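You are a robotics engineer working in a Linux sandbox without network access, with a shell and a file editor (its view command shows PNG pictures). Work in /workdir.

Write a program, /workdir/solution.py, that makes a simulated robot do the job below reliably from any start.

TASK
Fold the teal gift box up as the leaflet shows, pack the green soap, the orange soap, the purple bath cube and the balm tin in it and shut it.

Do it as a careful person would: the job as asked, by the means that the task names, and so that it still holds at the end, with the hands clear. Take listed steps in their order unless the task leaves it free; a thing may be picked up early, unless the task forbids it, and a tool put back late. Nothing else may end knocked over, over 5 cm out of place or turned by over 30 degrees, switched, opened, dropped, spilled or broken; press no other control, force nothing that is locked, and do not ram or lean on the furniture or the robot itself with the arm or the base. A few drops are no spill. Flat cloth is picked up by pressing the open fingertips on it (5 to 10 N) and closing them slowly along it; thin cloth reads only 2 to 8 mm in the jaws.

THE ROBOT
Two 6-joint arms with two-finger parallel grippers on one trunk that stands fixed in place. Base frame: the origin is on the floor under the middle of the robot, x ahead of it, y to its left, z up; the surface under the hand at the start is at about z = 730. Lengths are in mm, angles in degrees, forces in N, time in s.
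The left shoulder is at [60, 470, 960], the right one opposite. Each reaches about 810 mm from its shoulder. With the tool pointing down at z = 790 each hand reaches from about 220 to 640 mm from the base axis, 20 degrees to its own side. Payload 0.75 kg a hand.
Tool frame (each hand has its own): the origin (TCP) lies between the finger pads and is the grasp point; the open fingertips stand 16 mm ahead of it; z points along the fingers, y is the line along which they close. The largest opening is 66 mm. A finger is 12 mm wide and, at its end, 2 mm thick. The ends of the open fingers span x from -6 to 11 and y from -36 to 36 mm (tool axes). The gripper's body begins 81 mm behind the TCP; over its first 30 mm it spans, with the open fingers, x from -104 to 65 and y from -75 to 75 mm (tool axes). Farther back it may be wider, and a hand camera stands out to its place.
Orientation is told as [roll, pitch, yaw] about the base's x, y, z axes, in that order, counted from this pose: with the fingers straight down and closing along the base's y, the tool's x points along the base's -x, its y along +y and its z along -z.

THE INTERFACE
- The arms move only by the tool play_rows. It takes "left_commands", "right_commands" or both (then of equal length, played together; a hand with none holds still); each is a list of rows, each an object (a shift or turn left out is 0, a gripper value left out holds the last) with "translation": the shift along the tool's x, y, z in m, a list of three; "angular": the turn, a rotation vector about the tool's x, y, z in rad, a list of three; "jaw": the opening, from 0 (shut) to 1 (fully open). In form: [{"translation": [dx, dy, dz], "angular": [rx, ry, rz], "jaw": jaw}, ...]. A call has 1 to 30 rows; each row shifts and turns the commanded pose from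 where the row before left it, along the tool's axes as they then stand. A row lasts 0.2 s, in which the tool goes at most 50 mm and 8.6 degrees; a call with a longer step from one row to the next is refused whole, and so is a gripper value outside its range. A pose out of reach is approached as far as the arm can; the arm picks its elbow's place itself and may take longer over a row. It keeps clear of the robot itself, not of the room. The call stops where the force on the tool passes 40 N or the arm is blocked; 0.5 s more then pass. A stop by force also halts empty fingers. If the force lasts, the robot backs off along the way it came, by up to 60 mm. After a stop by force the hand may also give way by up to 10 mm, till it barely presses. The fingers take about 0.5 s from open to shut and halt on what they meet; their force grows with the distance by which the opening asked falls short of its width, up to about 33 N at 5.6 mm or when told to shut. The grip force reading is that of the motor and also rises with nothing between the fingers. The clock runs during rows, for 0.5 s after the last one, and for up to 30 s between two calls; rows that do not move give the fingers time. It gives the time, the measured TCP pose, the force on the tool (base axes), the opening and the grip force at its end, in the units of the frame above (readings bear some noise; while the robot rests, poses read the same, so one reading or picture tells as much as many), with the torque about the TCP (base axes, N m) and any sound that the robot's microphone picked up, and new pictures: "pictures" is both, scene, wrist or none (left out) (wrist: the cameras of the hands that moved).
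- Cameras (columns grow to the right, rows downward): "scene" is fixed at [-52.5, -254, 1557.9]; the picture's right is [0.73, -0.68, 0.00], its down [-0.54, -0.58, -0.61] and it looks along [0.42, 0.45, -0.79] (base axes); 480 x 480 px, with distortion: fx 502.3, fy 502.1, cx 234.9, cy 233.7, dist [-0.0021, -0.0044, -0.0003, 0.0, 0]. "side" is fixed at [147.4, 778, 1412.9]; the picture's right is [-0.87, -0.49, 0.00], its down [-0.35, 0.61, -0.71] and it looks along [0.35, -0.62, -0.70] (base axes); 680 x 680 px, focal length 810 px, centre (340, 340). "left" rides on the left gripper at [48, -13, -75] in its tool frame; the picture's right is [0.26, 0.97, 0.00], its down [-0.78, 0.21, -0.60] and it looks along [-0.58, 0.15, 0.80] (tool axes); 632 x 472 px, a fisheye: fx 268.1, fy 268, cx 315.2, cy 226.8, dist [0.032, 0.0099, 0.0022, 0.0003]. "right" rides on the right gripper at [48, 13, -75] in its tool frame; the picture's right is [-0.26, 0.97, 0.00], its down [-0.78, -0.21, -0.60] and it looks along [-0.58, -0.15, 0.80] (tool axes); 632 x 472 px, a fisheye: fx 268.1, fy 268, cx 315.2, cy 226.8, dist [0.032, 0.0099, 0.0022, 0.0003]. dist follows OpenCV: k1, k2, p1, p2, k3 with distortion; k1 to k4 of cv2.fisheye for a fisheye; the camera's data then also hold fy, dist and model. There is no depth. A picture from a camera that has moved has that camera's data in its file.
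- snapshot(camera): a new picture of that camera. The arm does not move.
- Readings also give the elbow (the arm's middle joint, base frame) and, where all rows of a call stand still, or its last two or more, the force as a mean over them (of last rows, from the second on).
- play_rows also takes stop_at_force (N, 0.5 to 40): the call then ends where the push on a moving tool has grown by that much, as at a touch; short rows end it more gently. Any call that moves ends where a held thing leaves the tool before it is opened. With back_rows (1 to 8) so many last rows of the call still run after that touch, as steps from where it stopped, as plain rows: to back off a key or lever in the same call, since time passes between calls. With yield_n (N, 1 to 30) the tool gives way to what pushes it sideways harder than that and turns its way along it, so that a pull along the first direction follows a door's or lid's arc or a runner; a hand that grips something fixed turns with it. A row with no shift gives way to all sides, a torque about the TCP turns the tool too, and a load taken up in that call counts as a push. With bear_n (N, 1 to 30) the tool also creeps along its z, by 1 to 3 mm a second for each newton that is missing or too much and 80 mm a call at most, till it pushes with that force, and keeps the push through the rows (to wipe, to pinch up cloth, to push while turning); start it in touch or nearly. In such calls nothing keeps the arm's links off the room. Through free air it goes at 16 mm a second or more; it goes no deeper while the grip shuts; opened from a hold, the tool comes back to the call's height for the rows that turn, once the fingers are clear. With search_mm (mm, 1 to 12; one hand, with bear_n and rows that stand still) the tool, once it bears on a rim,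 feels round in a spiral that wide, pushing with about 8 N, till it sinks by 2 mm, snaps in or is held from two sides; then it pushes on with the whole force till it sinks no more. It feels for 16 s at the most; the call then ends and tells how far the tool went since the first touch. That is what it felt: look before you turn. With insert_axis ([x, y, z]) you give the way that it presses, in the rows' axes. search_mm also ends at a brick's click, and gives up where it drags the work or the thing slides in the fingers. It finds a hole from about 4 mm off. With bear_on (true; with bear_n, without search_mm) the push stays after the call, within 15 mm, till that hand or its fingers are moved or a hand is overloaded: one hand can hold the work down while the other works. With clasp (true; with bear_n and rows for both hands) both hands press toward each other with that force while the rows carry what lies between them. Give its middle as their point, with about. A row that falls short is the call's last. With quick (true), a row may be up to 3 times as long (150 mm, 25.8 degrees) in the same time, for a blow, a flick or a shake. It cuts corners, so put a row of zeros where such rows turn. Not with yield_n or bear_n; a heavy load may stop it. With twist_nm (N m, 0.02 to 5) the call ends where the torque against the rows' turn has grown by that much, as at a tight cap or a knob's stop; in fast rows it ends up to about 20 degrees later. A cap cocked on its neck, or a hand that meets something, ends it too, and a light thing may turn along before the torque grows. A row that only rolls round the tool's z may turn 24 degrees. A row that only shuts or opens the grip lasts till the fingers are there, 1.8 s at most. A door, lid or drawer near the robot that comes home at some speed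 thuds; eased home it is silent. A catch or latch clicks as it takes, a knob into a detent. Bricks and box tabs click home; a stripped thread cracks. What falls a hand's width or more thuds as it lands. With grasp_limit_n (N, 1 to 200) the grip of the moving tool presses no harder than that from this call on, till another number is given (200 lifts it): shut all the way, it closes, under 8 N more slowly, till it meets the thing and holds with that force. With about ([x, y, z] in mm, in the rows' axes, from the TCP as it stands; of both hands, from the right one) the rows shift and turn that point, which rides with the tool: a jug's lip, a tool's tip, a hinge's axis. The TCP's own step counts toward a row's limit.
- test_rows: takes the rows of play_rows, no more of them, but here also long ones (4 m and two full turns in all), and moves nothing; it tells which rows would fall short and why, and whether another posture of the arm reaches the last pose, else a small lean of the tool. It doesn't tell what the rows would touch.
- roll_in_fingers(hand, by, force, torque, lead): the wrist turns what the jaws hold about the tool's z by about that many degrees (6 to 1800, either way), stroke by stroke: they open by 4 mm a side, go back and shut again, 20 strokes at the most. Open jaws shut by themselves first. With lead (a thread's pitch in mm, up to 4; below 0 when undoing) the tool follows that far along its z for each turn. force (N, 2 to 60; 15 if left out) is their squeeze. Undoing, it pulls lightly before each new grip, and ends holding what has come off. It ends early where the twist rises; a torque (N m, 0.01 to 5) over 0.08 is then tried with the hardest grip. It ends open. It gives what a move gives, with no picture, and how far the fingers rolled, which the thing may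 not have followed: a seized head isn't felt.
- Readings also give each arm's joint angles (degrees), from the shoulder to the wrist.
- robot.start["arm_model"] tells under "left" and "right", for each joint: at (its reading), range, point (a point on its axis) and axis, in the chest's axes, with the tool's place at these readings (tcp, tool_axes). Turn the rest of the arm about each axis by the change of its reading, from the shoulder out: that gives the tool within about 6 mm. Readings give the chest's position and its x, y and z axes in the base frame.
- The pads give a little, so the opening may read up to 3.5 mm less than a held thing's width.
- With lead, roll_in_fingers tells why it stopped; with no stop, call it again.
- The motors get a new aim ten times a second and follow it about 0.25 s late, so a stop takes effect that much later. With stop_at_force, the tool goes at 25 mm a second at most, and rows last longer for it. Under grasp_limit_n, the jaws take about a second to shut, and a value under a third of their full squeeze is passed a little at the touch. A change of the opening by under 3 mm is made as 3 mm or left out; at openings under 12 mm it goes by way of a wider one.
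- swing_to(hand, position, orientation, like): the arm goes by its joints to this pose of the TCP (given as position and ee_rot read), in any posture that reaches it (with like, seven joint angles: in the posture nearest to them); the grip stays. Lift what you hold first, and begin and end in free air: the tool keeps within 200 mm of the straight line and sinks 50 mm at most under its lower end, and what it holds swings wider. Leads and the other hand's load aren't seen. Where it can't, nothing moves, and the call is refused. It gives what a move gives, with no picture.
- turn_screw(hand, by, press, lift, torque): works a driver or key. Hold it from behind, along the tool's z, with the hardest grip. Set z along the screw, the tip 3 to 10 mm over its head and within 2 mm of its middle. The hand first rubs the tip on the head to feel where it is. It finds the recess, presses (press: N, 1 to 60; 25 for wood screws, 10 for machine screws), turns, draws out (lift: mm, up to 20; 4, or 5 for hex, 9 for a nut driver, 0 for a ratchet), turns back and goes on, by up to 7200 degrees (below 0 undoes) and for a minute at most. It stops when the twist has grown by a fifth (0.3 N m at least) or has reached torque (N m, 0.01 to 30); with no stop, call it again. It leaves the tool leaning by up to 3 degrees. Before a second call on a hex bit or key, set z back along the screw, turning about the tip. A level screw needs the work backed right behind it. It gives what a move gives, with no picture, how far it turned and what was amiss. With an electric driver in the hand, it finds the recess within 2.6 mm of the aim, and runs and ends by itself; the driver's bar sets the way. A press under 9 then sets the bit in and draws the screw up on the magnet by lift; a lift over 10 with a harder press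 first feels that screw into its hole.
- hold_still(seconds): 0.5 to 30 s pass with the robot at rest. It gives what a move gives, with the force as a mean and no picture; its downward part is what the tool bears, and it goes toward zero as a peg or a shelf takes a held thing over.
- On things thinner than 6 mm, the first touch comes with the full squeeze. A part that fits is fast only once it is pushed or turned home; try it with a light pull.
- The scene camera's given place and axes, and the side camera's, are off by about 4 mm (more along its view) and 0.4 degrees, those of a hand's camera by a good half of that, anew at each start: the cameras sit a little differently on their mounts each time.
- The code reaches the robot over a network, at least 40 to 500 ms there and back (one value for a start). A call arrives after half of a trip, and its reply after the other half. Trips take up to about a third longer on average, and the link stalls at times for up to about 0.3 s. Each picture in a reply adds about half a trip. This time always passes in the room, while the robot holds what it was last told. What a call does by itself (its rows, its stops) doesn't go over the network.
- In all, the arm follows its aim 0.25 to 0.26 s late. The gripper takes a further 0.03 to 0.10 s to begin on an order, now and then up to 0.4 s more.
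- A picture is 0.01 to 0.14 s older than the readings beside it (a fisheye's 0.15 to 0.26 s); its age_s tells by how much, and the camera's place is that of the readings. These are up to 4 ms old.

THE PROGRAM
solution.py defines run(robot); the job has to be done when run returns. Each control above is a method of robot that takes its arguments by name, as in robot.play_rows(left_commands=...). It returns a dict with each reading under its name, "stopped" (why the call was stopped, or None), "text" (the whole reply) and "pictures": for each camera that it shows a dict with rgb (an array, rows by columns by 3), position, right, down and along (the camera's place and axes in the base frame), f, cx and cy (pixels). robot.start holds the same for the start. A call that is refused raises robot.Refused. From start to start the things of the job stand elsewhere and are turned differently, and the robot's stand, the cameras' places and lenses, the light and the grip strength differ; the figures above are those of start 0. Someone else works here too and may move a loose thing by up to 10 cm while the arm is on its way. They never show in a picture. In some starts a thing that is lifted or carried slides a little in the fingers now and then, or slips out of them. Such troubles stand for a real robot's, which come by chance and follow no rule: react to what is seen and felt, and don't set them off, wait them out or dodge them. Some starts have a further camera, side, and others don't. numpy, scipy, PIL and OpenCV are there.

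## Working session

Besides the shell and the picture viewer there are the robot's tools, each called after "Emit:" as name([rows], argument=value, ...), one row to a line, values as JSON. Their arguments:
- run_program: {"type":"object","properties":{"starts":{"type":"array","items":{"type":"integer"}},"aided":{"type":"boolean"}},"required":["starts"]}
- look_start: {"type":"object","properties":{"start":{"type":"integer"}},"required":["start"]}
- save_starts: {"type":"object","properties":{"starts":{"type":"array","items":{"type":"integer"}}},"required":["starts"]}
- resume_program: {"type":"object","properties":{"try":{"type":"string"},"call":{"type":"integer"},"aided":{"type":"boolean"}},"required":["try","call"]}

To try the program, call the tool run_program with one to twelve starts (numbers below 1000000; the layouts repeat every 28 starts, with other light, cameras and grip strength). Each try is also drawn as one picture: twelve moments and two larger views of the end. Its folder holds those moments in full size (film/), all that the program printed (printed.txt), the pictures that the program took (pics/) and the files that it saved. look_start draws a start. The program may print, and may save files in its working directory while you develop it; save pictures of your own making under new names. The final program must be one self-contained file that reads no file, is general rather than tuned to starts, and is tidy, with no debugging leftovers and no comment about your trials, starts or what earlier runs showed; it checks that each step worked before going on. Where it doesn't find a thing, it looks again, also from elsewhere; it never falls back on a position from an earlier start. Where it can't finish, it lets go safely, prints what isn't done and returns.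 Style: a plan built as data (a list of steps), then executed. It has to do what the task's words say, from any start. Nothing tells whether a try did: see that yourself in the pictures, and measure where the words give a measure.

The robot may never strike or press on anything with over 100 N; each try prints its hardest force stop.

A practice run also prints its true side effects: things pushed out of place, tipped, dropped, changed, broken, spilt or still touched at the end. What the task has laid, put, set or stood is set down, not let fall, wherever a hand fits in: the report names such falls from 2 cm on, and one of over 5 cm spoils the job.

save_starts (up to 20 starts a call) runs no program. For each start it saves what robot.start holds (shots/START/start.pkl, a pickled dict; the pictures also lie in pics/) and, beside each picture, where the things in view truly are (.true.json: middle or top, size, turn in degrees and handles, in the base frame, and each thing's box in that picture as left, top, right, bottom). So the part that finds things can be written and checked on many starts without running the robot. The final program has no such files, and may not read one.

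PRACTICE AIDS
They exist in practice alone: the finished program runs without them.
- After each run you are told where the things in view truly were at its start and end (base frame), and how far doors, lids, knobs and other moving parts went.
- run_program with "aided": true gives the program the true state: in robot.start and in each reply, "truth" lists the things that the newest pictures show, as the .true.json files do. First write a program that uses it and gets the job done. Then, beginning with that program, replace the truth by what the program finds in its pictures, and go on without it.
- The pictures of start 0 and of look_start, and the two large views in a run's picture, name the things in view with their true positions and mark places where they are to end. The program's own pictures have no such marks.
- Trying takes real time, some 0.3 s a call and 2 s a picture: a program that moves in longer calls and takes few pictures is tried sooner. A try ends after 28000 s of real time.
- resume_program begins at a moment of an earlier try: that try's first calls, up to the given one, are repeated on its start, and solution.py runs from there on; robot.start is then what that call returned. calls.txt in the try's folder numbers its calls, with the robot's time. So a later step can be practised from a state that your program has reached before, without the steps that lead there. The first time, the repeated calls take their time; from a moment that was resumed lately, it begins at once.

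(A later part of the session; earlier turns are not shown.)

```bash
cd /workdir; cat src/h_folding.py
```

```text
LIFTED = 17.0  # From this angle on a finger gets behind a panel.
FRONT = ("front wall", "wall top", "inner wall")


def spring_back(angle):
    """Where a crease comes to rest after it has been held at an angle."""
    return 0.59 * angle - 2


def lever_stance(rig, panel, overbend=None):
    """How the jaws take a panel for levering: its crease, the free edge, the inner tip's distance, the opening and the rolls."""
    world, length = rig.world, LENGTH[panel]
    crease, angle = world.crease(panel), world.angle(panel)
    if panel == "inner wall":
        crease, angle = world.box() @ CREASE[INDEX[panel]], angle + 1.1 * world.angle("wall top")
    _, out, top = polar(length, np.clip(angle, 0, 90))
    play = 4.5 if top < 2 else 6.0
    back = min(OPEN - out - play, 10 if top < 2 else 30)
    rolls = np.arange(15, 37.0 if angle > 35 else 47.0)
    reached = 90 + rolls + np.degrees(np.arcsin(back * cos(rolls) / length))
    roll = rolls[np.abs(reached - (overbend or 180)).argmin()]
    return crease, top, back, back + out + play, np.clip(0.6 * top - 2.7, -1.5, 2.5), roll


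def lever_poses(rig, panel, flip, pitch, overbend=None):
    crease, _, back, opening, _, roll = lever_stance(rig, panel, overbend)
    return [crease @ over(-back, CARD / 2, flip, pitch, r, opening) for r in np.linspace(0, roll, 5)]


def lever(rig, panel, overbend=None):
    """Raises a panel with one fingertip planted inside its crease and the other behind its free edge.

    The jaws roll over the planted tip. Given an angle to overbend to, they then shut on the panel.
    """
    world, length = rig.world, LENGTH[panel]
    flip, pitch = rig.easiest(LEFT, LEANS, lambda lean: lever_poses(rig, panel, *lean, overbend))

    def hovering(height):
        crease, top, back, opening, tilt, _ = lever_stance(rig, panel, overbend)
        return crease @ over(-back, 6 if height is None else top + height, flip, pitch, tilt, opening)

    approach(rig, LEFT, lambda: hovering(25), lever_stance(rig, panel)[3])
    rig.move(LEFT, hovering(25), jaw=lever_stance(rig, panel)[3], grasp_limit_n=200)
    rig.settle(LEFT, lambda: hovering(None), 1.3, look=True)
    crease, top, back, opening, tilt, roll = lever_stance(rig, panel, overbend)
    flat, inner = top < 2, 1 if flip else -1

    def planted(width, r, z=CARD / 2):
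        return crease @ over(-back, z, flip, pitch, r, width)

    landing = dict(push=-14 * Z, finger=0 if flat else inner * opening / 2)
    rig.move(LEFT, planted(opening, tilt), step=2, hold=1, jaw=opening, **landing)
    if flat:
        rig.stay(LEFT, jaw=length + back - 4, hold=0, grasp_limit_n=18, **landing)
    rolls = np.r_[tilt, steps(tilt, roll, 4)]
    contact = max(top - opening * sin(tilt), 1) + back * sin(rolls)
    gaps = np.maximum(np.sqrt((length ** 2 - contact ** 2).clip(0)) + back * cos(rolls), back / cos(roll) + 5)
    world.loosen(7, 2.5)
    world.expect(panel, max(world.angle(panel), 12) + 8, 14)
    rig.follow(LEFT, list(map(planted, gaps, rolls)), jaw=gaps - (12 if top < 15 else 3),
               push=-14 * Z, finger=inner * gaps[-1] / 2, grasp_limit_n=8)
    width = gaps[-1]
    if overbend and contact[-1] > 0.72 * length:
        wedge = 90 - roll - np.degrees(np.arcsin(back * cos(roll) / length))
        widths = steps(width, back * sin(wedge) / sin(wedge + roll) + CARD, 4)
        width = widths[-1]
        world.expect(panel, spring_back(180 - wedge), 8)
        rig.follow(LEFT, [planted(w, roll) for w in widths], jaw=np.r_[widths[:-1], 0],
                   push=-12 * Z, finger=inner * width / 2, grasp_limit_n=20, hold=2)
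        rig.wait(5)
    widths = steps(width, OPEN, 14)
    easing = [planted(w, roll - 10 * (k + 1) / len(widths), 6) for k, w in enumerate(widths)]
    rig.follow(LEFT, [planted(width, roll, 3), planted(width, roll, 5)] + easing, jaw=[None, None, *widths], grasp_limit_n=200)
    rig.release(LEFT, OPEN)
    rig.move(LEFT, crease @ over(-back - 5, length + 20, flip, pitch, roll / 2, OPEN))


def bend(rig, panel, angle):
    """Pinches a raised panel and holds it overbent for a while."""
    world = rig.world
    flip, pitch = rig.easiest(LEFT, LEANS, lambda lean: [
        world.crease(panel) @ pose for pose in [over(30, 5, *lean)] +
        [turn(X, a) @ over(0, 32, *lean) for a in np.linspace(0, angle - 90, 6)]])
    before = world.angle(panel)
    grip, crease = pinch(rig, panel, flip, pitch), world.crease(panel)
    world.loosen(7, 2.5)
    world.expect(panel, max(before, spring_back(angle)), 10)
    rig.follow(LEFT, [crease @ turn(X, a) @ grip for a in steps(0, angle - 90, 5)], push=-2 * Z, hold=1)
    rig.wait(5)
    rig.follow(LEFT, [crease @ turn(X, a) @ grip for a in steps(angle - 90, 2, 8)])
    rig.release(LEFT, 24 if angle > 130 else OPEN)
    rig.withdraw(LEFT)


def lift_a_side(rig):
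    """Levers up a side, so that the blank can be taken by it; if none is well placed, slides the blank first."""
    now = rig.world.x[BOX]
    moves = vec(*product(range(-100, 101, 20), range(-100, 101, 20), [0]))
    bother = sum(crowding(rig, footprint(rig), now + share * moves) for share in (0.5, 1)) / 4
    costs = []
    for side in SIDES:
        points = apply(CREASE[INDEX[side]], [(0, LENGTH[side], 0), (0, -150, 0)])
        costs.append(strain(rig, on_table(points, now + moves)).max(1) + 0.5 * crowding(rig, points[:1], now + moves) + bother
                     + 0.05 * norm(moves) + 6 * moves.any(1) - 0.3 * rig.world.angle(side))
    side, choice = np.unravel_index(np.argmin(costs), np.shape(costs))
    if moves[choice].any():
        slide(rig, moves[choice])
    else:
        lever(rig, SIDES[side])
    inspect(rig)


def stand_up(rig, panel, rest, station):
    """One stroke toward leaving a panel standing at about the angle rest."""
    y = 0.8 * min(CREASE[INDEX[panel]][1, 3], 170)
    make_room(rig, station, y)
    angle, needed = rig.world.angle(panel), (rest + 2) / 0.59
    if angle < LIFTED:
        lever(rig, panel)
    elif angle < 68:
        bend(rig, panel, min(needed, 147))
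    else:
        lever(rig, panel, needed + 4)
    inspect(rig, y)


def turn_ear(rig, ear):
    """Pinches an ear from above and swings it in, well past square."""
    world, side, hinge = rig.world, PANELS[ear][0], CREASE[INDEX[ear]]
    right, back = np.sign(hinge[:2, 3])

    def at(angle, depth=20.0, level=True):
        grip = frame([right * back * Y, -back * Z, -right * X], (right * (143.5 - depth), back * 90.2, 0))
        pose, foot = world.panels()[INDEX[side]] @ turn(hinge[:3, 0], angle, hinge[:3, 3]) @ grip, world.crease(side)
        tilted = turn(foot[:3, 0], 84 - world.angle(side), foot[:3, 3]) @ pose
        return tilted if level else frame(tilted[:3, :3].T, pose[:3, 3])

    approach(rig, LEFT, lambda: at(world.angle(ear), -25, False), 26)
    start = world.angle(ear)
    rig.move(LEFT, at(start, -5, False))
    rig.settle(LEFT, lambda: at(start, level=False))
    grip_card(rig, LEFT)
    world.expect(ear, 75, 25)
    world.doubt(3, side)
    world.loosen(2.5, 1.5)
    rig.follow(LEFT, [at(a) for a in steps(start, 152, 7)], hold=1)
    rig.wait(5)
    rig.follow(LEFT, [at(a) for a in steps(152, 88, 8)])
    rig.release(LEFT, 22)
    rig.move(LEFT, at(88, -30))
    world.expect(ear, 86, 12)


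def turn_ears(rig, ears, x):
    """Swings ears in while the right hand holds the blank down by its inner wall, at x."""
    world = rig.world
    make_room(rig, "ears")
    if world.looks[RIGHT] < 3:
        acquaint_right(rig)
    places = {lean: tool(x, -161, CARD / 2, 0, -9 * (lean > 25), -lean) for lean in range(21, 52, 5)}
    lean = rig.easiest(RIGHT, {lean: 4 * abs(lean - 31) for lean in places},
                       lambda lean: [shift(z=z) @ world.box() @ places[lean] for z in (42, 0)])
    hold(rig, RIGHT, places[lean], 13, height=70)
    for ear in ears:
        if world.angle(ear) < 76:
            turn_ear(rig, ear)
    inspect(rig)
    rig.withdraw(RIGHT, height=70)


def at_front(rig, u, z, roll, lean=4.0, opening=0.0):
    """The right hand at the front wall, rolled toward its shoulder; its outer fingertip is u inside the crease, z over it."""
    return rig.world.box() @ tool(-25, u - 59.6, z, 0, lean, -roll) @ shift(y=opening / 2)


def hold_base(rig):
    hold(rig, LEFT, tool(0, 25, CARD / 2, 90, 0, 26), 11, above=75, height=120)


def start_front(rig):
    """Lifts the front wall part way by the inner wall, while the left hand holds the base."""
    world = rig.world

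    def at(angle, out=33.0):
        slope = 55 + 0.12 * angle
        _, y, z = polar(53.9, angle) + polar(4.9, angle + 3) + polar(out, slope)
        return at_front(rig, -y, z, 90 - slope, 2)

    hold_base(rig)
    start = world.angle("front wall")
    approach(rig, RIGHT, lambda: at(start, 90), 64)
    rig.move(RIGHT, at(start, 55))
    rig.settle(RIGHT, lambda: at(start), 2.5)
    grip_card(rig, RIGHT)
    world.expect("front wall", 18, 9)
    world.expect("wall top", 3, 2)
    world.expect("inner wall", max(world.angle("inner wall"), 22), 9)
    world.loosen(4, 1.5)
    rig.follow(RIGHT, [at(a) for a in steps(start, 55, 7)], push=3 * Z, hold=1)
    rig.wait(4)
    rig.follow(RIGHT, [at(a) for a in steps(55, 30, 8)])
    rig.release(RIGHT, 30)
    rig.move(RIGHT, at(30, 80), jaw=OPEN)
    rig.withdraw(LEFT, height=130)
    park(rig, RIGHT)


def curl(rig):
    """Overbends the inner wall toward the base, so that it stays about square to the front wall."""
    world = rig.world

    def at(slope, flip, least, depth=22.0):
        wall = np.interp(slope, (105, 135), (world.angle("front wall"), 2))
        _, y, z = polar(53.9, wall) + polar(4.9, wall + 8) + polar(53 - depth, slope)
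        return world.crease("front wall") @ over(y, z, flip, 0, max(slope, least) - 90)

    def slope():
        return sum(map(world.angle, FRONT))

    stance = rig.easiest(LEFT, {(flip, least): 12 * least for flip in (0, 180) for least in (70, 76, 82, 88)}, lambda stance: [
        at(slope(), *stance, -20), *(at(a, *stance) for a in np.linspace(slope(), 145, 5))])
    approach(rig, LEFT, lambda: at(slope(), *stance, -20), 48, 120)
    rig.settle(LEFT, lambda: at(slope(), *stance))
    grip_card(rig, LEFT)
    there, back = steps(slope(), 145, 5), steps(145, 110, 6)
    world.expect("inner wall", 72, 12)
    world.doubt(6, "front wall")
    world.loosen(6, 2.5)
    rig.follow(LEFT, [at(a, *stance) for a in there], push=-Z, hold=1)
    rig.wait(5)
    rig.follow(LEFT, [at(a, *stance) for a in back])
    rig.release(LEFT, 22)
    rig.follow(LEFT, line(rig.goal(LEFT), at(110, *stance, -25)))
    rig.withdraw(LEFT, height=140)


def roll_over(rig):
    """The right hand pushes the front wall up, reaches over it and draws the inner wall down against it."""
    world, inward, wide, upright = rig.world, rig.world.box()[:3, 1], 50.0, 77.0

    def upper(u, z, opening=0.0):
        roll = np.interp(z, (8, 24), (32, 44))
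        return at_front(rig, u - opening * cos(roll), z - opening * sin(roll), roll, 4, opening)

    def ridge(angle):
        return -58 * cos(angle), 58 * sin(angle)

    def outside(z, angle):
        return -z * cos(angle) / sin(angle) - CARD / 2

    def drawing(slope):
        """The outer finger rests on the front wall and the upper one on the inner wall, which is at this slope."""
        angle, out = np.interp(slope, (-60, -10), (86, upright)), np.interp(slope, (-70, -30, 0, 30), (31, 32, 35, 42))
        roll, lean = np.interp(slope, (-70, -30, 0), (20, 34, 44)), np.interp(slope, (-70, 0), (-20, 4))
        u, z = ridge(angle) + (polar(out, slope) + polar(2, slope + 90))[1:]
        low = 25.0
        for _ in range(4):
            opening = (u - outside(low, angle)) / cos(roll)
            low = z - opening * sin(roll)
        return at_front(rig, outside(low, angle), low, roll, lean, opening), opening

    hold_base(rig)
    approach(rig, RIGHT, lambda: upper(-110, 70), OPEN, 110)
    rig.stay(RIGHT, jaw=0, hold=0, grasp_limit_n=200)
    start = min(world.angle("front wall"), upright - 10)
    u, low = ridge(start)[0], max(ridge(start)[1] - 12, 8)
    rig.move(RIGHT, upper(u - 40, low + 20))
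    rig.settle(RIGHT, lambda: upper(u - 22, low))
    for panel, angle, spread in zip(FRONT, (60, 15, 85), (25, 12, 20)):
        world.expect(panel, angle, spread)
    angles = steps(start, upright - 5, 4)
    widths = [np.clip(1.6 * (a - 38), 0, wide) * (a > 45.5) for a in angles]
    rig.move(RIGHT, upper(u - 4, low), step=6)
    rig.follow(RIGHT, [upper(ridge(a)[0] - 1, max(low, ridge(a)[1] - 10), w) for a, w in zip(angles, widths)],
               jaw=widths, push=inward)
    rig.follow(RIGHT, [upper(u, z, wide) for u, z in ((-19, 52), (-19, 60), (-19, 68), (-14, 75), (-6, 80), (3, 83))],
               jaw=wide, hold=1)
    rig.move(RIGHT, at_front(rig, outside(46, upright), 46, 44, 4, wide), step=5, push=inward, hold=1)
    for slopes in np.array_split(steps(30, -68, 5), 4):
        poses, widths = zip(*map(drawing, slopes))
        rig.follow(RIGHT, poses, jaw=widths, push=-2 * Z, hold=1)
    rig.stay(RIGHT, jaw=0, hold=2)
    rig.withdraw(LEFT)
    if not 3 < rig.arms[RIGHT].width < 10:
        raise Failed("the inner wall wasn't caught")
    pull = np.clip(world.x[1] - 150, 0, 70)
    while pull > 0 and crowding(rig, vec(*[(x, -60 - pull, 0) for x in range(-90, 91, 30)]), world.x[None, BOX])[0] > 8:
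        pull -= 5
    rig.move(RIGHT, shift(*-pull * inward) @ rig.goal(RIGHT), step=8, push=-2 * Z, hold=1)
    world.put(shift(*-pull * inward) @ world.box(), 5, 2)
    rig.move(RIGHT, clamp(rig, -20), swing=3, push=-3 * Z, hold=2)


def clamp(rig, lean, z=24.0, opening=6.0):
    """The right hand astride the rolled wall, as upright as its reach allows."""
    def at(roll):
        return at_front(rig, 2.25 - opening / 2, z, roll, lean, opening)

    return at(rig.easiest(RIGHT, {roll: 12 * roll for roll in range(3, 25, 3)}, lambda roll: [at(roll)]))


def clamp_again(rig):
    """Takes the rolled wall between the right fingers from above."""
    approach(rig, RIGHT, lambda: shift(*10 * rig.world.box()[:3, 1]) @ clamp(rig, -20, 85, 50), 50)
    rig.settle(RIGHT, lambda: shift(*14 * rig.world.box()[:3, 1]) @ clamp(rig, -20, 24, 50))
    rig.move(RIGHT, clamp(rig, -20), step=5, jaw=0, hold=3)


def press_tabs(rig):
    """With the inner wall held in lightly, one left fingertip presses the wall's top until the tabs click home."""
    world, clicks = rig.world, rig.clicks
    for panel, angle in zip(FRONT, (90, 55, 125)):
        world.expect(panel, angle, 2)
    for panel in NAMES[1:5]:
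        world.expect(panel, 89, 1)
    rig.stay(RIGHT, jaw=12, hold=1)
    rig.move(RIGHT, turn(world.box()[:3, 1], -11, rig.goal(RIGHT)[:3, 3]) @ rig.goal(RIGHT), swing=3)
    rig.stay(RIGHT, jaw=0, hold=4, grasp_limit_n=5, push=-Z)
    place = tool(72, -56, 54, 90, 8, 18) @ shift(y=-34)
    world.loosen(4, 2)
    approach(rig, LEFT, lambda: world.box() @ shift(10, 30, 40) @ place, OPEN, 150)
    rig.settle(LEFT, lambda: world.box() @ shift(z=12) @ place, 1.3)
    for force in (8, 14, 20, 25, 28):
        rig.move(LEFT, world.box() @ place, push=-force * Z, finger=34, hold=4)
        if rig.clicks > clicks:
            break
    rig.release(RIGHT, 24)
    rig.move(LEFT, shift(z=5) @ rig.tip(LEFT), step=3)
    rig.move(LEFT, shift(0, 40, 50) @ rig.goal(LEFT))
    rig.withdraw(RIGHT)
    world.loosen(5, 2)
    for panel, angle, spread in zip(FRONT, (75, 35, 100), (20, 12, 15)):
        world.expect(panel, *((90, 0.5) if rig.clicks else (angle, spread)))
    park(rig, RIGHT)


def fold_front(rig):
    """One stroke toward a front wall that is up, rolled over and locked."""
    wall, top, inner = map(rig.world.angle, FRONT)
    if wall + top + inner < LIFTED + 1:
        park(rig, RIGHT)
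        lever(rig, "inner wall")
    elif wall > 75:
        clamp_again(rig)
        press_tabs(rig)
    else:
        make_room(rig, "front")
        if wall < 13:
            start_front(rig)
        elif top + inner < 62:
            curl(rig)
        else:
            rig.clicks = 0
            roll_over(rig)
            press_tabs(rig)
    inspect(rig, -10)


def hold_front(rig):
    """The right hand holds the box down by the top of its front wall, with its camera turned out of the left hand's way."""
    def place(yaw, lean):
        pose = tool(0, 0, 0, yaw, lean, -46)
        corners = apply(pose, list(product((-4.8, 4.8), (-2.7, 2.7), [0])))
        return shift(*vec(-70, -57, 54) - corners[corners[:, 2].argmin()] * (0, 1, 1)) @ pose

    options = {(yaw, lean): cost + 10 * lean for yaw, cost in ((167, 0), (205, 0), (90, 60), (230, 60)) for lean in (3, 10, 17)}
    choice = rig.easiest(RIGHT, options, lambda option: [
        rig.world.box() @ shift(*way) @ place(*option) for way in ((0, 0, 42), (0, 0, 0), (0, -11, -10), (0, -48, 24))])
    hold(rig, RIGHT, place(*choice), 10)


def raise_back(rig):
    """Swings the back wall and the lid upright by a wing; they stay about half way up."""
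    world = rig.world

    def at(angle, out=0.0):
        return world.box() @ turn(X, angle, 59.6 * Y) @ tool(87.3, 183, 30, 90, 0, 42 + angle / 9) @ shift(z=-out)

    make_room(rig, "packing")
    park(rig, LEFT)
    hold_front(rig)
    start = world.angle("back wall")
    approach(rig, LEFT, lambda: at(start, 50), 40, 110 + 2 * start)
    rig.settle(LEFT, lambda: at(start, 22))
    rig.move(LEFT, at(start), step=8, hold=1)
    grip_card(rig, LEFT, 12)
    world.expect("back wall", 36, 14)
    world.doubt(2, "lid", "right lid wing")
    world.loosen(3, 1.5)
    rig.follow(LEFT, [at(a) for a in steps(start, 89, 5)], hold=1)
    rig.wait(4)
    rig.follow(LEFT, [at(a) for a in steps(89, 48, 6)])
    rig.release(LEFT, 26)
    rig.move(LEFT, at(48, 55))
    rig.withdraw(RIGHT)
    inspect(rig, 70, 200)


def shut_lid(rig):
    """Pushes the lid over from behind, folds its flap under between the fingers and presses it in."""
    world, x, span = rig.world, 58.0, 45.0

    def behind(angle):
        """The shut tips on the lid's back, with the lid at this angle from the table."""
        point = (vec(x, 59.6, 0) + polar(53.9, min(angle, 90)) + polar(np.interp(angle, (50, 80, 140), (105, 90, 67)), angle)
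                 + polar(np.interp(angle, (40, 90, 140), (14, 3, 1)), angle - 90))
        return world.box() @ tool(*point, 0, 0, np.interp(angle, (90, 140), (50, 44)))

    def astride(lid, roll, opening):
        """The rear fingertip on the lid, span from its end; the jaws rolled forward from the lid's plane."""
        point = vec(x, 59.6, 53.9) + polar(LENGTH["lid"] - span, 90 + lid) + polar(CARD / 2, lid)
        return world.box() @ shift(*point) @ turn(X, lid + roll - 90) @ shift(y=-opening / 2) @ DOWN

    def folding(flap):
        """Roll and opening that put the front fingertip on the flap at this angle."""
        _, along, under = span * Y + CARD / 2 * Z + polar(27, flap) + polar(CARD / 2, flap - 90)
        return np.degrees(np.arctan2(under, along)), np.hypot(along, under)

    for hand in HANDS:
        park(rig, hand, 220 if hand == LEFT else 130)
    hold_front(rig)
    start = min(world.angle("back wall") + world.angle("lid"), 135)
    rig.travel(LEFT, shift(*world.box()[:3, :3] @ (35 * Y + polar(14, start - 90))) @ behind(start), 220, jaw=0)
    rig.move(LEFT, behind(start), step=10)
    world.expect("back wall", 80, 20)
    world.expect("lid", 45, 25)
    world.loosen(4, 2)
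    rig.follow(LEFT, [behind(a) for a in steps(start, 140, 5)], hold=1)
    widths = [14, 28, 42, 56, OPEN]
    rig.follow(LEFT, [astride(50, -4, w) for w in widths], jaw=widths, hold=1)
    rolls, widths = zip((2, OPEN), (8, OPEN), (14, OPEN), *map(folding, steps(50, 112, 8)))
    rig.follow(LEFT, [astride(50, r, w) for r, w in zip(rolls, widths)], jaw=widths, hold=1)
    holder = rig.goal(RIGHT)
    rig.follow(RIGHT, [shift(*world.box()[:3, :3] @ way) @ holder for way in ((0, 0, 1), (0, -5, 2), (0, -11, 1), (0, -11, -10))])
    roll, width = rolls[-1], widths[-1]
    rig.follow(LEFT, [astride(lid, roll, width) for lid in steps(50, 71, 3)], hold=1)
    rig.follow(LEFT, [astride(71, r, width + 12) for r in steps(roll, -4, 6)], jaw=width + 12, hold=1)
    rig.move(RIGHT, rig.goal(RIGHT) @ shift(z=-50))
    park(rig, RIGHT)
    rig.follow(LEFT, [astride(lid, -4, width + 12) for lid in steps(71, 90, 4)], hold=2)
    rig.withdraw(LEFT, height=170)
    rig.wait(3)
    hover(rig, LEFT, apply(world.box(), (0, -40, 0))[:2], 200)
    view = rig.view(LEFT)
    opening = apply(world.box(), [(x, y, 0) for x in range(-60, 61, 4) for y in range(-40, 41, 4)])[None, :, :2]
    covered = (from_above(view, view[0].card, TABLE + 54, opening) < 0).mean() < 0.1
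    for panel, angle, spread in (("back wall", 89, 3), ("lid", 85, 12), ("lid flap", 85, 4)):
        world.expect(panel, *((angle, spread) if covered else (48, 12)))
    world.loosen(8, 3)
    inspect(rig, -40, 200)
```

```bash
cd /workdir; cat src/i_packing.py src/z_plan.py; cat dev/tail.py dev/build.py dev/tr.py
```

```text
# Where each item goes in the box, in the order of packing. One that the hand which takes it can't bring there
# is set down in the last slot, which both hands reach, and is moved on from there.
SLOTS = {"balm tin": (31, 32), "purple bath cube": (-31, 32), "orange soap": (31, -19), "green soap": (-31, -19)}
HANDOVER = SLOTS["green soap"]


def rim(item):
    """Points round an item's top face and their outward normals, as complex numbers."""
    length, width = ITEMS[item]
    if item == "balm tin":
        normals = np.exp(2j * np.pi * np.arange(24) / 24)
        return normals * width / 2, normals
    shares = np.linspace(-0.8, 0.8, 6)
    points = np.r_[length / 2 + 0.5j * width * shares, length / 2 * shares + 0.5j * width]
    normals = np.repeat([1, 1j], 6)
    return np.r_[points, -points], np.r_[normals, -normals]


def fit_item(views, item, near, floor, reach=30):
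    """Place and turn of an item near a point, from its colour and the edges of its top, and how well it fits."""
    half, (points, normals) = reach + 45, rim(item)
    grid = near + np.stack(np.meshgrid(*[np.arange(-half, half + 1.0)] * 2), -1)
    colours, slopes = [], []
    for view in views:
        colours.append(cv2.GaussianBlur(from_above(view, likeness(view[0], item), floor + ITEM_HEIGHT * 0.6, grid), (0, 0), 2))
        rgb = np.dstack([from_above(view, np.log(view[0].rgb[..., k] + 20), floor + ITEM_HEIGHT, grid) for k in range(3)])
        rgb = cv2.GaussianBlur(rgb, (0, 0), 1.0)
        slopes.append(np.dstack([cv2.Sobel(rgb, -1, 1, 0), cv2.Sobel(rgb, -1, 0, 1)]) / 8)
    colour, moves, best = np.mean(colours, 0), np.arange(-reach, reach + 1), (-1.0, None)

    def shifted(image, point):
        return image[np.ix_(half + round(point.imag) + moves, half + round(point.real) + moves)]

    for yaw in range(0, 1 if item == "balm tin" else 180, 3):
        score = 0
        for point, normal in zip(points * np.exp(1j * np.radians(yaw)), normals * np.exp(1j * np.radians(yaw))):
            score = score + shifted(colour, 0.65 * point) - shifted(colour, point + 7 * normal)
            for slope in slopes:
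                part = shifted(slope, point)
                score = score + np.tanh(norm(part[..., :3] * normal.real + part[..., 3:] * normal.imag) / 0.12) / len(slopes)
        if score.max() / len(points) > best[0]:
            row, column = np.unravel_index(score.argmax(), score.shape)
            best = (score.max() / len(points), vec(near[0] + moves[column], near[1] + moves[row], yaw))
    return best


def item_grip(turned, lean, behind):
    """In an item's frame, on its underside: jaws that lean about their closing line, away from where they grip."""
    along = -np.copysign(behind, lean) - 8 * sin(lean)
    return turn(Z, turned) @ shift(along, 0, 2 + 4.8 * sin(abs(lean))) @ turn(Y, lean) @ DOWN


def resting(place, floor):
    return shift(*place[:2], TABLE + floor) @ turn(Z, place[2])


def in_box(rig, place):
    return (np.abs(apply(inverse(rig.world.box()), (*place[:2], 0))[:2]) < (88, 56)).all()


def awkwardness(rig, hand, pose, opening):
    """The cost of coming down to a pose from above; infinite where the hand would meet the box or the table's things."""
    points = apply(pose, hand_points(opening))
    gap = rig.world.gap(points)
    if gap < 2.5 or points[:len(BULK), 2].min() < TABLE + 34:
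        return np.inf
    return 25 * max(0, 8 - gap) + rig.effort(hand, [shift(z=66) @ pose, shift(z=-8) @ pose], 3.5)


def plan_transfer(rig, item, place):
    """The hand, its grip on an item at a place, the width that it holds, and the slot and the grip there."""
    length, width = ITEMS[item]
    boxed, best = in_box(rig, place), (np.inf,)
    slots = {SLOTS[item]: 0} if boxed else {HANDOVER: 220, SLOTS[item]: 0}
    for slot, lean, hand, side in product(slots, np.arange(0.5, 38, 3), HANDS, (1, -1)):
        for turned in range(0, 360, 30 if item == "balm tin" else 90):
            held, behind = (length, 0) if turned % 180 else (width, (length - width) / 2)
            cost = slots[slot] + 6 * lean + 10 * (held - width)
            if cost < best[0]:
                grip = item_grip(turned, side * lean, behind)
                cost += awkwardness(rig, hand, resting(place, CARD if boxed else BOARD) @ grip, held + 14)
            if cost < best[0]:
                setting = item_grip(-90 * side, side * lean, behind)
                cost += awkwardness(rig, hand, rig.world.box() @ shift(*slot, CARD / 2) @ setting, held + 11)
            if cost < best[0]:
                best = (cost, hand, grip, held, slot, setting)
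    if len(best) == 1:
        raise Failed(f"neither arm can take the {item} to the box")
    return best[1:]


def locate(rig, item):
    """Finds an item, from the fixed cameras and from the right hand."""
    views = rig.fixed_views()
    clear, point = find_item(views, item)
    for spot in (point if clear > 0.12 else vec(400, -120), vec(380, -250), vec(360, 40)):
        hover(rig, RIGHT, spot + (-70, 0), 170)
        views.append(rig.view(RIGHT))
        _, point = find_item(views, item)
        fit, place = fit_item(views[-1:], item, point, TABLE + (CARD if in_box(rig, point) else BOARD))
        if fit > 0.75:
            return place
    raise Failed(f"the {item} isn't found")


def take(rig, hand, item, place, grip, held):
    """Looks at an item from close by, feels for what it lies on and grips it."""
    floor = CARD if in_box(rig, place) else BOARD
    rig.travel(hand, resting(place, 66) @ grip, 100 if hand == RIGHT else 220, jaw=OPEN)
    fit, found = fit_item([rig.view(hand)], item, place[:2], TABLE + floor, 14)
    if fit < 0.75:
        raise Failed(f"the {item} isn't where it was")
    period = {"balm tin": 1, "purple bath cube": 90}.get(item, 180)
    found[2] = place[2] + (found[2] - place[2] + period / 2) % period - period / 2
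    rig.move(hand, resting(found, 50) @ grip, jaw=held + 14, grasp_limit_n=200)
    rig.settle(hand, lambda: resting(found, floor + 22) @ grip, 1.5)
    rig.move(hand, resting(found, 0 if floor == BOARD else floor) @ grip, step=4, hold=2)
    felt = (rig.tip(hand) - resting(found, -2) @ grip)[2, 3]
    if felt > 15:
        raise Failed(f"a finger has landed on the {item}")
    if floor == BOARD and felt > 5:
        rig.move(hand, resting(found, BOARD) @ grip, hold=1)
    rig.stay(hand, jaw=0, hold=5, grasp_limit_n=10)
    if abs(rig.arms[hand].width + 1 - held) > 4.5:
        raise Failed(f"the {item} isn't in the jaws")


def pack(rig, item):
    """Takes an item, sets it down in the box and looks where it lies there."""
    world, place = rig.world, rig.handed_over
    rig.handed_over = None
    if place is None:
        park(rig, LEFT, 220)
        place = locate(rig, item)
    hand, grip, held, slot, setting = plan_transfer(rig, item, place)
    park(rig, *((RIGHT,) if hand == LEFT else (LEFT, 220)))
    take(rig, hand, item, place, grip, held)

    def at(height):
        return world.box() @ shift(*slot, CARD / 2 + height) @ setting

    rig.travel(hand, at(66), 72)
    if rig.arms[hand].width < held - 8:
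        raise Failed(f"the {item} has slipped out")
    rig.move(hand, at(24), step=10, hold=2)
    rig.correct(hand)
    rig.move(hand, at(-1), step=4, hold=2)
    rig.release(hand, held + 11)
    rig.move(hand, at(66), step=15)
    rig.release(hand, OPEN)
    world.loosen(3, 1)
    fit, found = fit_item([rig.look(hand) or rig.view(hand)], item, at(0)[:2, 3], TABLE + CARD, 22)
    if fit > 0.6 and norm(apply(world.box(), (*SLOTS[item], 0))[:2] - found[:2]) < 16:
        rig.packed.add(item)
    elif fit > 0.6:
        rig.handed_over = found
def at_least(angle, *panels):
    return lambda rig: all(rig.world.angle(panel) >= angle for panel in panels)


def build_plan():
    """The steps in their order: what each is, its stroke with arguments, its check, and how many strokes it may take."""
    ears, last_ear = ("right back ear", "right front ear", "left back ear"), ("left front ear",)
    return [
        ("find the blank", survey, (), lambda rig: rig.clearance is not None, 2),
        ("lift a side", lift_a_side, (), lambda rig: max(map(rig.world.angle, SIDES)) >= LIFTED, 8),
        *((f"stand up the {side}", stand_up, (side, 86, "sides"), at_least(81, side), 9) for side in SIDES),
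        ("turn in three ears", turn_ears, (ears, -55), at_least(76, *ears), 4),
        ("turn in the last ear", turn_ears, (last_ear, 74), at_least(76, *last_ear), 4),
        ("roll the front wall over and lock it", fold_front, (), lambda rig: rig.clicks and rig.world.angle("wall top") > 80, 14),
        *((f"stand up the {wing}", stand_up, (wing, 91, "wings"), at_least(86.5, wing), 10)
          for wing in ("right lid wing", "left lid wing")),
        ("stand up the lid flap", stand_up, ("lid flap", 55, "wings"), at_least(43, "lid flap"), 8),
        ("raise the back wall", raise_back, (), at_least(25, "back wall"), 3),
        *((f"pack the {item}", pack, (item,), lambda rig, item=item: item in rig.packed, 7) for item in SLOTS),
        ("shut the lid", shut_lid, (), at_least(82, "lid", "back wall"), 4),
    ]


def let_go(rig):
    """Opens any jaws that are down at the work and lifts them clear."""
    for hand, arm in rig.arms.items():
        if rig.tip(hand)[2, 3] < TABLE + 160:
            arm.forget()
            rig.stay(hand, jaw=min(OPEN, arm.width + 18), hold=2, grasp_limit_n=200)
            rig.withdraw(hand, 25, 160)


def carry_out(rig, name, stroke, arguments, done, tries):
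    """Repeats a step's stroke until its check holds; tells whether it does."""
    for _ in range(tries):
        if done(rig):
            return True
        try:
            stroke(rig, *arguments)
        except (Failed, rig.robot.Refused) as trouble:
            print(f"{name}: {trouble}")
            rig.troubled = True
            let_go(rig)
            if rig.clearance is not None:
                rig.world.loosen(8, 3)
                park(rig, RIGHT)
                inspect(rig, 30, 200)
    return done(rig)


def execute(rig, plan):
    for number, step in enumerate(plan):
        try:
            finished = carry_out(rig, *step)
        except (Failed, rig.robot.Refused) as trouble:
            print(f"{step[0]}: {trouble}")
            finished = False
        if not finished:
            let_go(rig)
            print("Not done:", "; ".join(name for name, *_ in plan[number:]))
            return
    print("The box is folded, packed and shut.")


def run(robot):
    execute(Rig(robot), build_plan())


# ---- development harness ----
import pickle, sys, os, traceback
import types
sys.modules['built'] = types.ModuleType('built')
for _c in (Arm, Chain, World): _c.__module__ = 'built'; setattr(sys.modules['built'], _c.__name__, _c)
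np.set_printoptions(precision=1, suppress=True, linewidth=250)
SHORT = {n: ''.join(w[0] for w in n.split()) for n in NAMES}; SHORT.update({'lid': 'lid', 'lid flap': 'flap'})
PLUMBING = {'call', 'play', 'follow', 'move', 'stay', 'picture', 'view', 'look', 'note', 'where', '<lambda>', '<listcomp>', 'carry_out', 'execute', 'run', '<module>', 'wrapped', 'dev_carry_out'}


FILMED = FILM.split(',') if isinstance(FILM, str) else []


def where():
    f, out = sys._getframe(), []
    while f and f.f_code.co_name != 'run':
        if f.f_code.co_name not in PLUMBING: out.append((f.f_code.co_name, f.f_lineno))
        f = f.f_back
    return '>'.join(n for n, _ in out[::-1][-3:]) + (f':{out[0][1]}' if out else '')


def rel(g, T):
    M = inverse(g.world.box()) @ T
    return f"{M[:3,3].round(0).astype(int)}{Rotation.from_matrix(M[:3,:3]@DOWN[:3,:3].T).as_euler('xyz',degrees=True).round(0).astype(int)}"


class Dev(Rig):
    def __init__(s, robot, state=None):
        s.trace = open('trace.txt', 'w', buffering=1); s.seen = []; s.robot = robot
        if state:
            s.__dict__.update(pickle.load(open(state, 'rb'))); s.note('resumed', state); return
        s.calls = 0; s.true = {}; s.fresh = {}; s.time = 0; s.step = 0; s.offset = None
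        Rig.__init__(s, robot); s.take(robot.start)

    def note(s, *a): print(s.calls, f't{s.time:.0f}', *a, file=s.trace)

    def take(s, l):
        s.fresh = {}
        for t in l.get('truth') or []:
            if t['name'] == 'teal gift box': s.fresh['box'] = (t['centre'], t['yaw'], t['tilt'])
            elif 'now' in t: s.fresh[t['name'][14:]] = t['now']
            elif 'centre' in t and 'yaw' in t: s.fresh[t['name']] = (t['centre'], t['yaw'], t['tilt'])
        s.true.update(s.fresh)

    def believed(s):
        w = s.world
        return ' '.join(f"{SHORT[n]}={w.angle(n):.0f}" + (f"/{s.fresh[n]:.0f}" if n in s.fresh and abs(s.fresh[n] - w.angle(n)) > 1.5 else '') + (f"~{w.spread(n):.0f}" if w.spread(n) > 2.5 else '')
                        for n in NAMES[1:] if abs(w.angle(n)) > 2 or abs(s.fresh.get(n, 0)) > 2) + " @%.0f %.0f %.0f" % (*w.x[:2], wrap(w.x[2]))

    def call(s, control, **k):
        l = Rig.call(s, control, **k); s.calls += 1; s.time = l.get('time', s.time) or s.time
        if l.get('pictures'): s.take(l); s.shot = list(l['pictures'].values())[0]
        odd = {k: v for k, v in l.items() if 'reach' in k or 'short' in k or 'sound' in k or 'heard' in k}
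        for h, a in s.arms.items():
            if h + '_commands' in k:
                R = s.world.box()[:3, :3]
                s.note(h[0].upper(), where(), len(k[h + '_commands']), rel(s, s.tip(h)), f"e{((s.tip(h)-s.goal(h))[:3,3]@R).round(0).astype(int)} F{(a.force@R).round(0).astype(int)} w{a.width}",
                       *(['!!', str(l['stopped'])[:110], odd] if l.get('stopped') or odd else []))
        if FILM and (control == 'hold_still' and 'shut_lid' in where() or control == 'play_rows' and where().split(':')[0].split('>')[-1] in FILMED):
            s.call('snapshot', camera=s.fixed_cameras[-1])
            s.note('   film', where(), ' '.join(f'{SHORT[n]}={s.fresh[n]:.0f}' for n in NAMES[1:] if abs(s.fresh.get(n, 0)) > 2 and abs(s.fresh[n] - 89) > 3), s.fresh.get('box'))
        return l

    def picture(s, hand):
        p = Rig.picture(s, hand); a = s.arms[hand]
        s.seen.append(dict(call=s.calls, hand=hand, q=a.q.copy(), mount=a.mount, data={k: v for k, v in s.shot.items() if k != 'rgb'}, x=s.world.x.copy(), cov=s.world.cov.copy(),
                           looks=dict(s.world.looks), true=dict(s.true), fresh=dict(s.fresh), width=a.width, where=where()))
        return p

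    def look(s, hand):
        arm, w = s.arms[hand], s.world; picture = s.picture(hand); before = w.x[:3].copy()
        share = w.observe(hand, arm.q, arm.mount, picture); s.seen[-1].update(post=w.x.copy(), share=share); text = ''
        if 'box' in s.fresh:
            c, yaw, tilt = s.fresh['box']; d = w.x[:3] - (c[0], c[1], yaw); d[2] = wrap(d[2]); text = f' err{d}' + (f' TILT{tilt}' if tilt > 1 else '')
            wrong = [n for n in NAMES[1:] if n in s.fresh and abs(s.fresh[n] - w.angle(n)) > 6 + 2 * w.spread(n)]
            if share >= FOUND and (wrong or s.offset is not None and norm((d - s.offset) * (1, 1, 2)) > 7): text += ' MISS'
            if share >= FOUND: s.offset = d if s.offset is None else .7 * s.offset + .3 * d
        s.note('   look', hand[0], where(), f'{share:.2f}', 'LOST' if share < FOUND else '', s.believed(), f'moved{w.x[:3]-before}' + text)
        return (picture, s.tip(hand) @ arm.mount) if share >= FOUND else None

    def save(s):
        pickle.dump({k: v for k, v in s.__dict__.items() if k not in ('robot', 'seen', 'trace', 'shot')}, open(f'state_{s.calls}.pkl', 'wb'))

    def dump(s): pickle.dump((s.world.chains, s.seen), open('seen.pkl', 'wb'))


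def run(robot):
    g = Dev(robot, STATE if robot.start.get('time', 0) > 1 else None); plan = build_plan()

    def wrap_stroke(number, name, stroke):
        def wrapped(rig, *a):
            rig.step = number; rig.save(); rig.dump(); rig.note('##', name, '|', rig.believed())
            if rig.time > LIMIT: raise SystemExit
            try: stroke(rig, *a)
            except (Failed, robot.Refused) as e: rig.note('FAILED', repr(e), [f.name + ':' + str(f.lineno) for f in traceback.extract_tb(e.__traceback__)][1:]); raise
        return wrapped
    try: execute(g, [(name, wrap_stroke(i, name, stroke), *rest) for i, (name, stroke, *rest) in enumerate(plan)][g.step:UNTIL])
    except SystemExit: print('time limit')
    except Exception: print(traceback.format_exc()[-900:])
    finally: g.note('## end', g.believed()); g.step = UNTIL or g.step; g.save(); g.dump()
"""build.py [final] [state=RUN:CALL] [until=N] [limit=S] [film=0]"""
import sys, glob
def source(): return '\n\n'.join(open(f).read() for f in sorted(glob.glob('/workdir/src/[a-z]_*.py')))
def build(args):
    o = dict(a.split('=') for a in args if '=' in a); text = source()
    if 'final' not in args:
        state = None
        if 'state' in o:
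            run, call = o['state'].split(':'); state = glob.glob(f'/workdir/runs/{run}*/state_{call}.pkl')[0]
        text += f"\n\nSTATE, UNTIL, LIMIT, FILM = {state!r}, {o.get('until')}, {o.get('limit', 2600)}, {o.get('film', '').strip('0')!r}\n" + open('/workdir/dev/tail.py').read().replace('pickle.load(', 'Loader(').replace("'rb')));", "'rb')).load());") + '''

class Loader(pickle.Unpickler):
    def find_class(s, module, name): return globals()[name] if name in ('Arm', 'Chain', 'World') else super().find_class(module, name)
'''
    return text
if __name__ == '__main__': open('/workdir/solution.py', 'w').write(build(sys.argv[1:]))
"""tr.py RUN_START [first last] : whole lines in a range, else a digest"""
import sys,glob,re,warnings; warnings.simplefilter("ignore")
def lines(key):
    r,s=key.split('_'); return open(glob.glob(f'/workdir/runs/{r}*_start{s}/trace.txt')[0]).read().splitlines()
def squeeze(l,last):
    out=[]
    for w in l.split():
        m=re.match(r'([a-z]+)=(-?\d+)(?:/(-?\d+))?(?:~(\d+))?$',w)
        if m:
            k=m[1]; v=int(m[2]); t=int(m[3]) if m[3] else v; sp=int(m[4] or 0)
            if abs(v-last.get(k,0))<4 and abs(v-t)<5 and sp<5: continue
            last[k]=v
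        out.append(w)
    l=' '.join(out); l=re.sub(r'stopped in row (\d+) \(\w+ hand\): the (held thing left|force on the tool passed its limit at \d+).*',r'r\1 \2',l)
    l=re.sub(r'\[ +','[',l); l=re.sub(r'(stand_up|fold_front|lift_a_side|pack|turn_ears)>(?=\w)','',l); l=l.replace('approach>travel','app').replace('>travel','>tr')
    return re.sub(r'(settle|tr|app|release|withdraw|inspect|approach|grip_card):\d+',r'\1',l)
if __name__=='__main__':
    last={}; rng=list(map(int,sys.argv[2:4]))
    for l in lines(sys.argv[1]):
        n=int(l.split()[0])
        if rng:
            if '##' in l or 'look' in l or rng[0]<=n<=rng[1]: s=squeeze(l,last)
            if rng[0]<=n<=rng[1]: print(re.sub(r' t\d+','',s,count=1))
        elif re.search('##|FAILED|LOST|MISS|TILT|force on',l):
            s=squeeze(l,last); s=re.sub(r'## (roll the front wall over and lock it|stand up the|turn in|pack the)',lambda m:'## front' if 'roll' in m[0] else '##',s); print(re.sub(r' moved\[.*?\]','',re.sub(r' t\d+','',s,count=1)))
```

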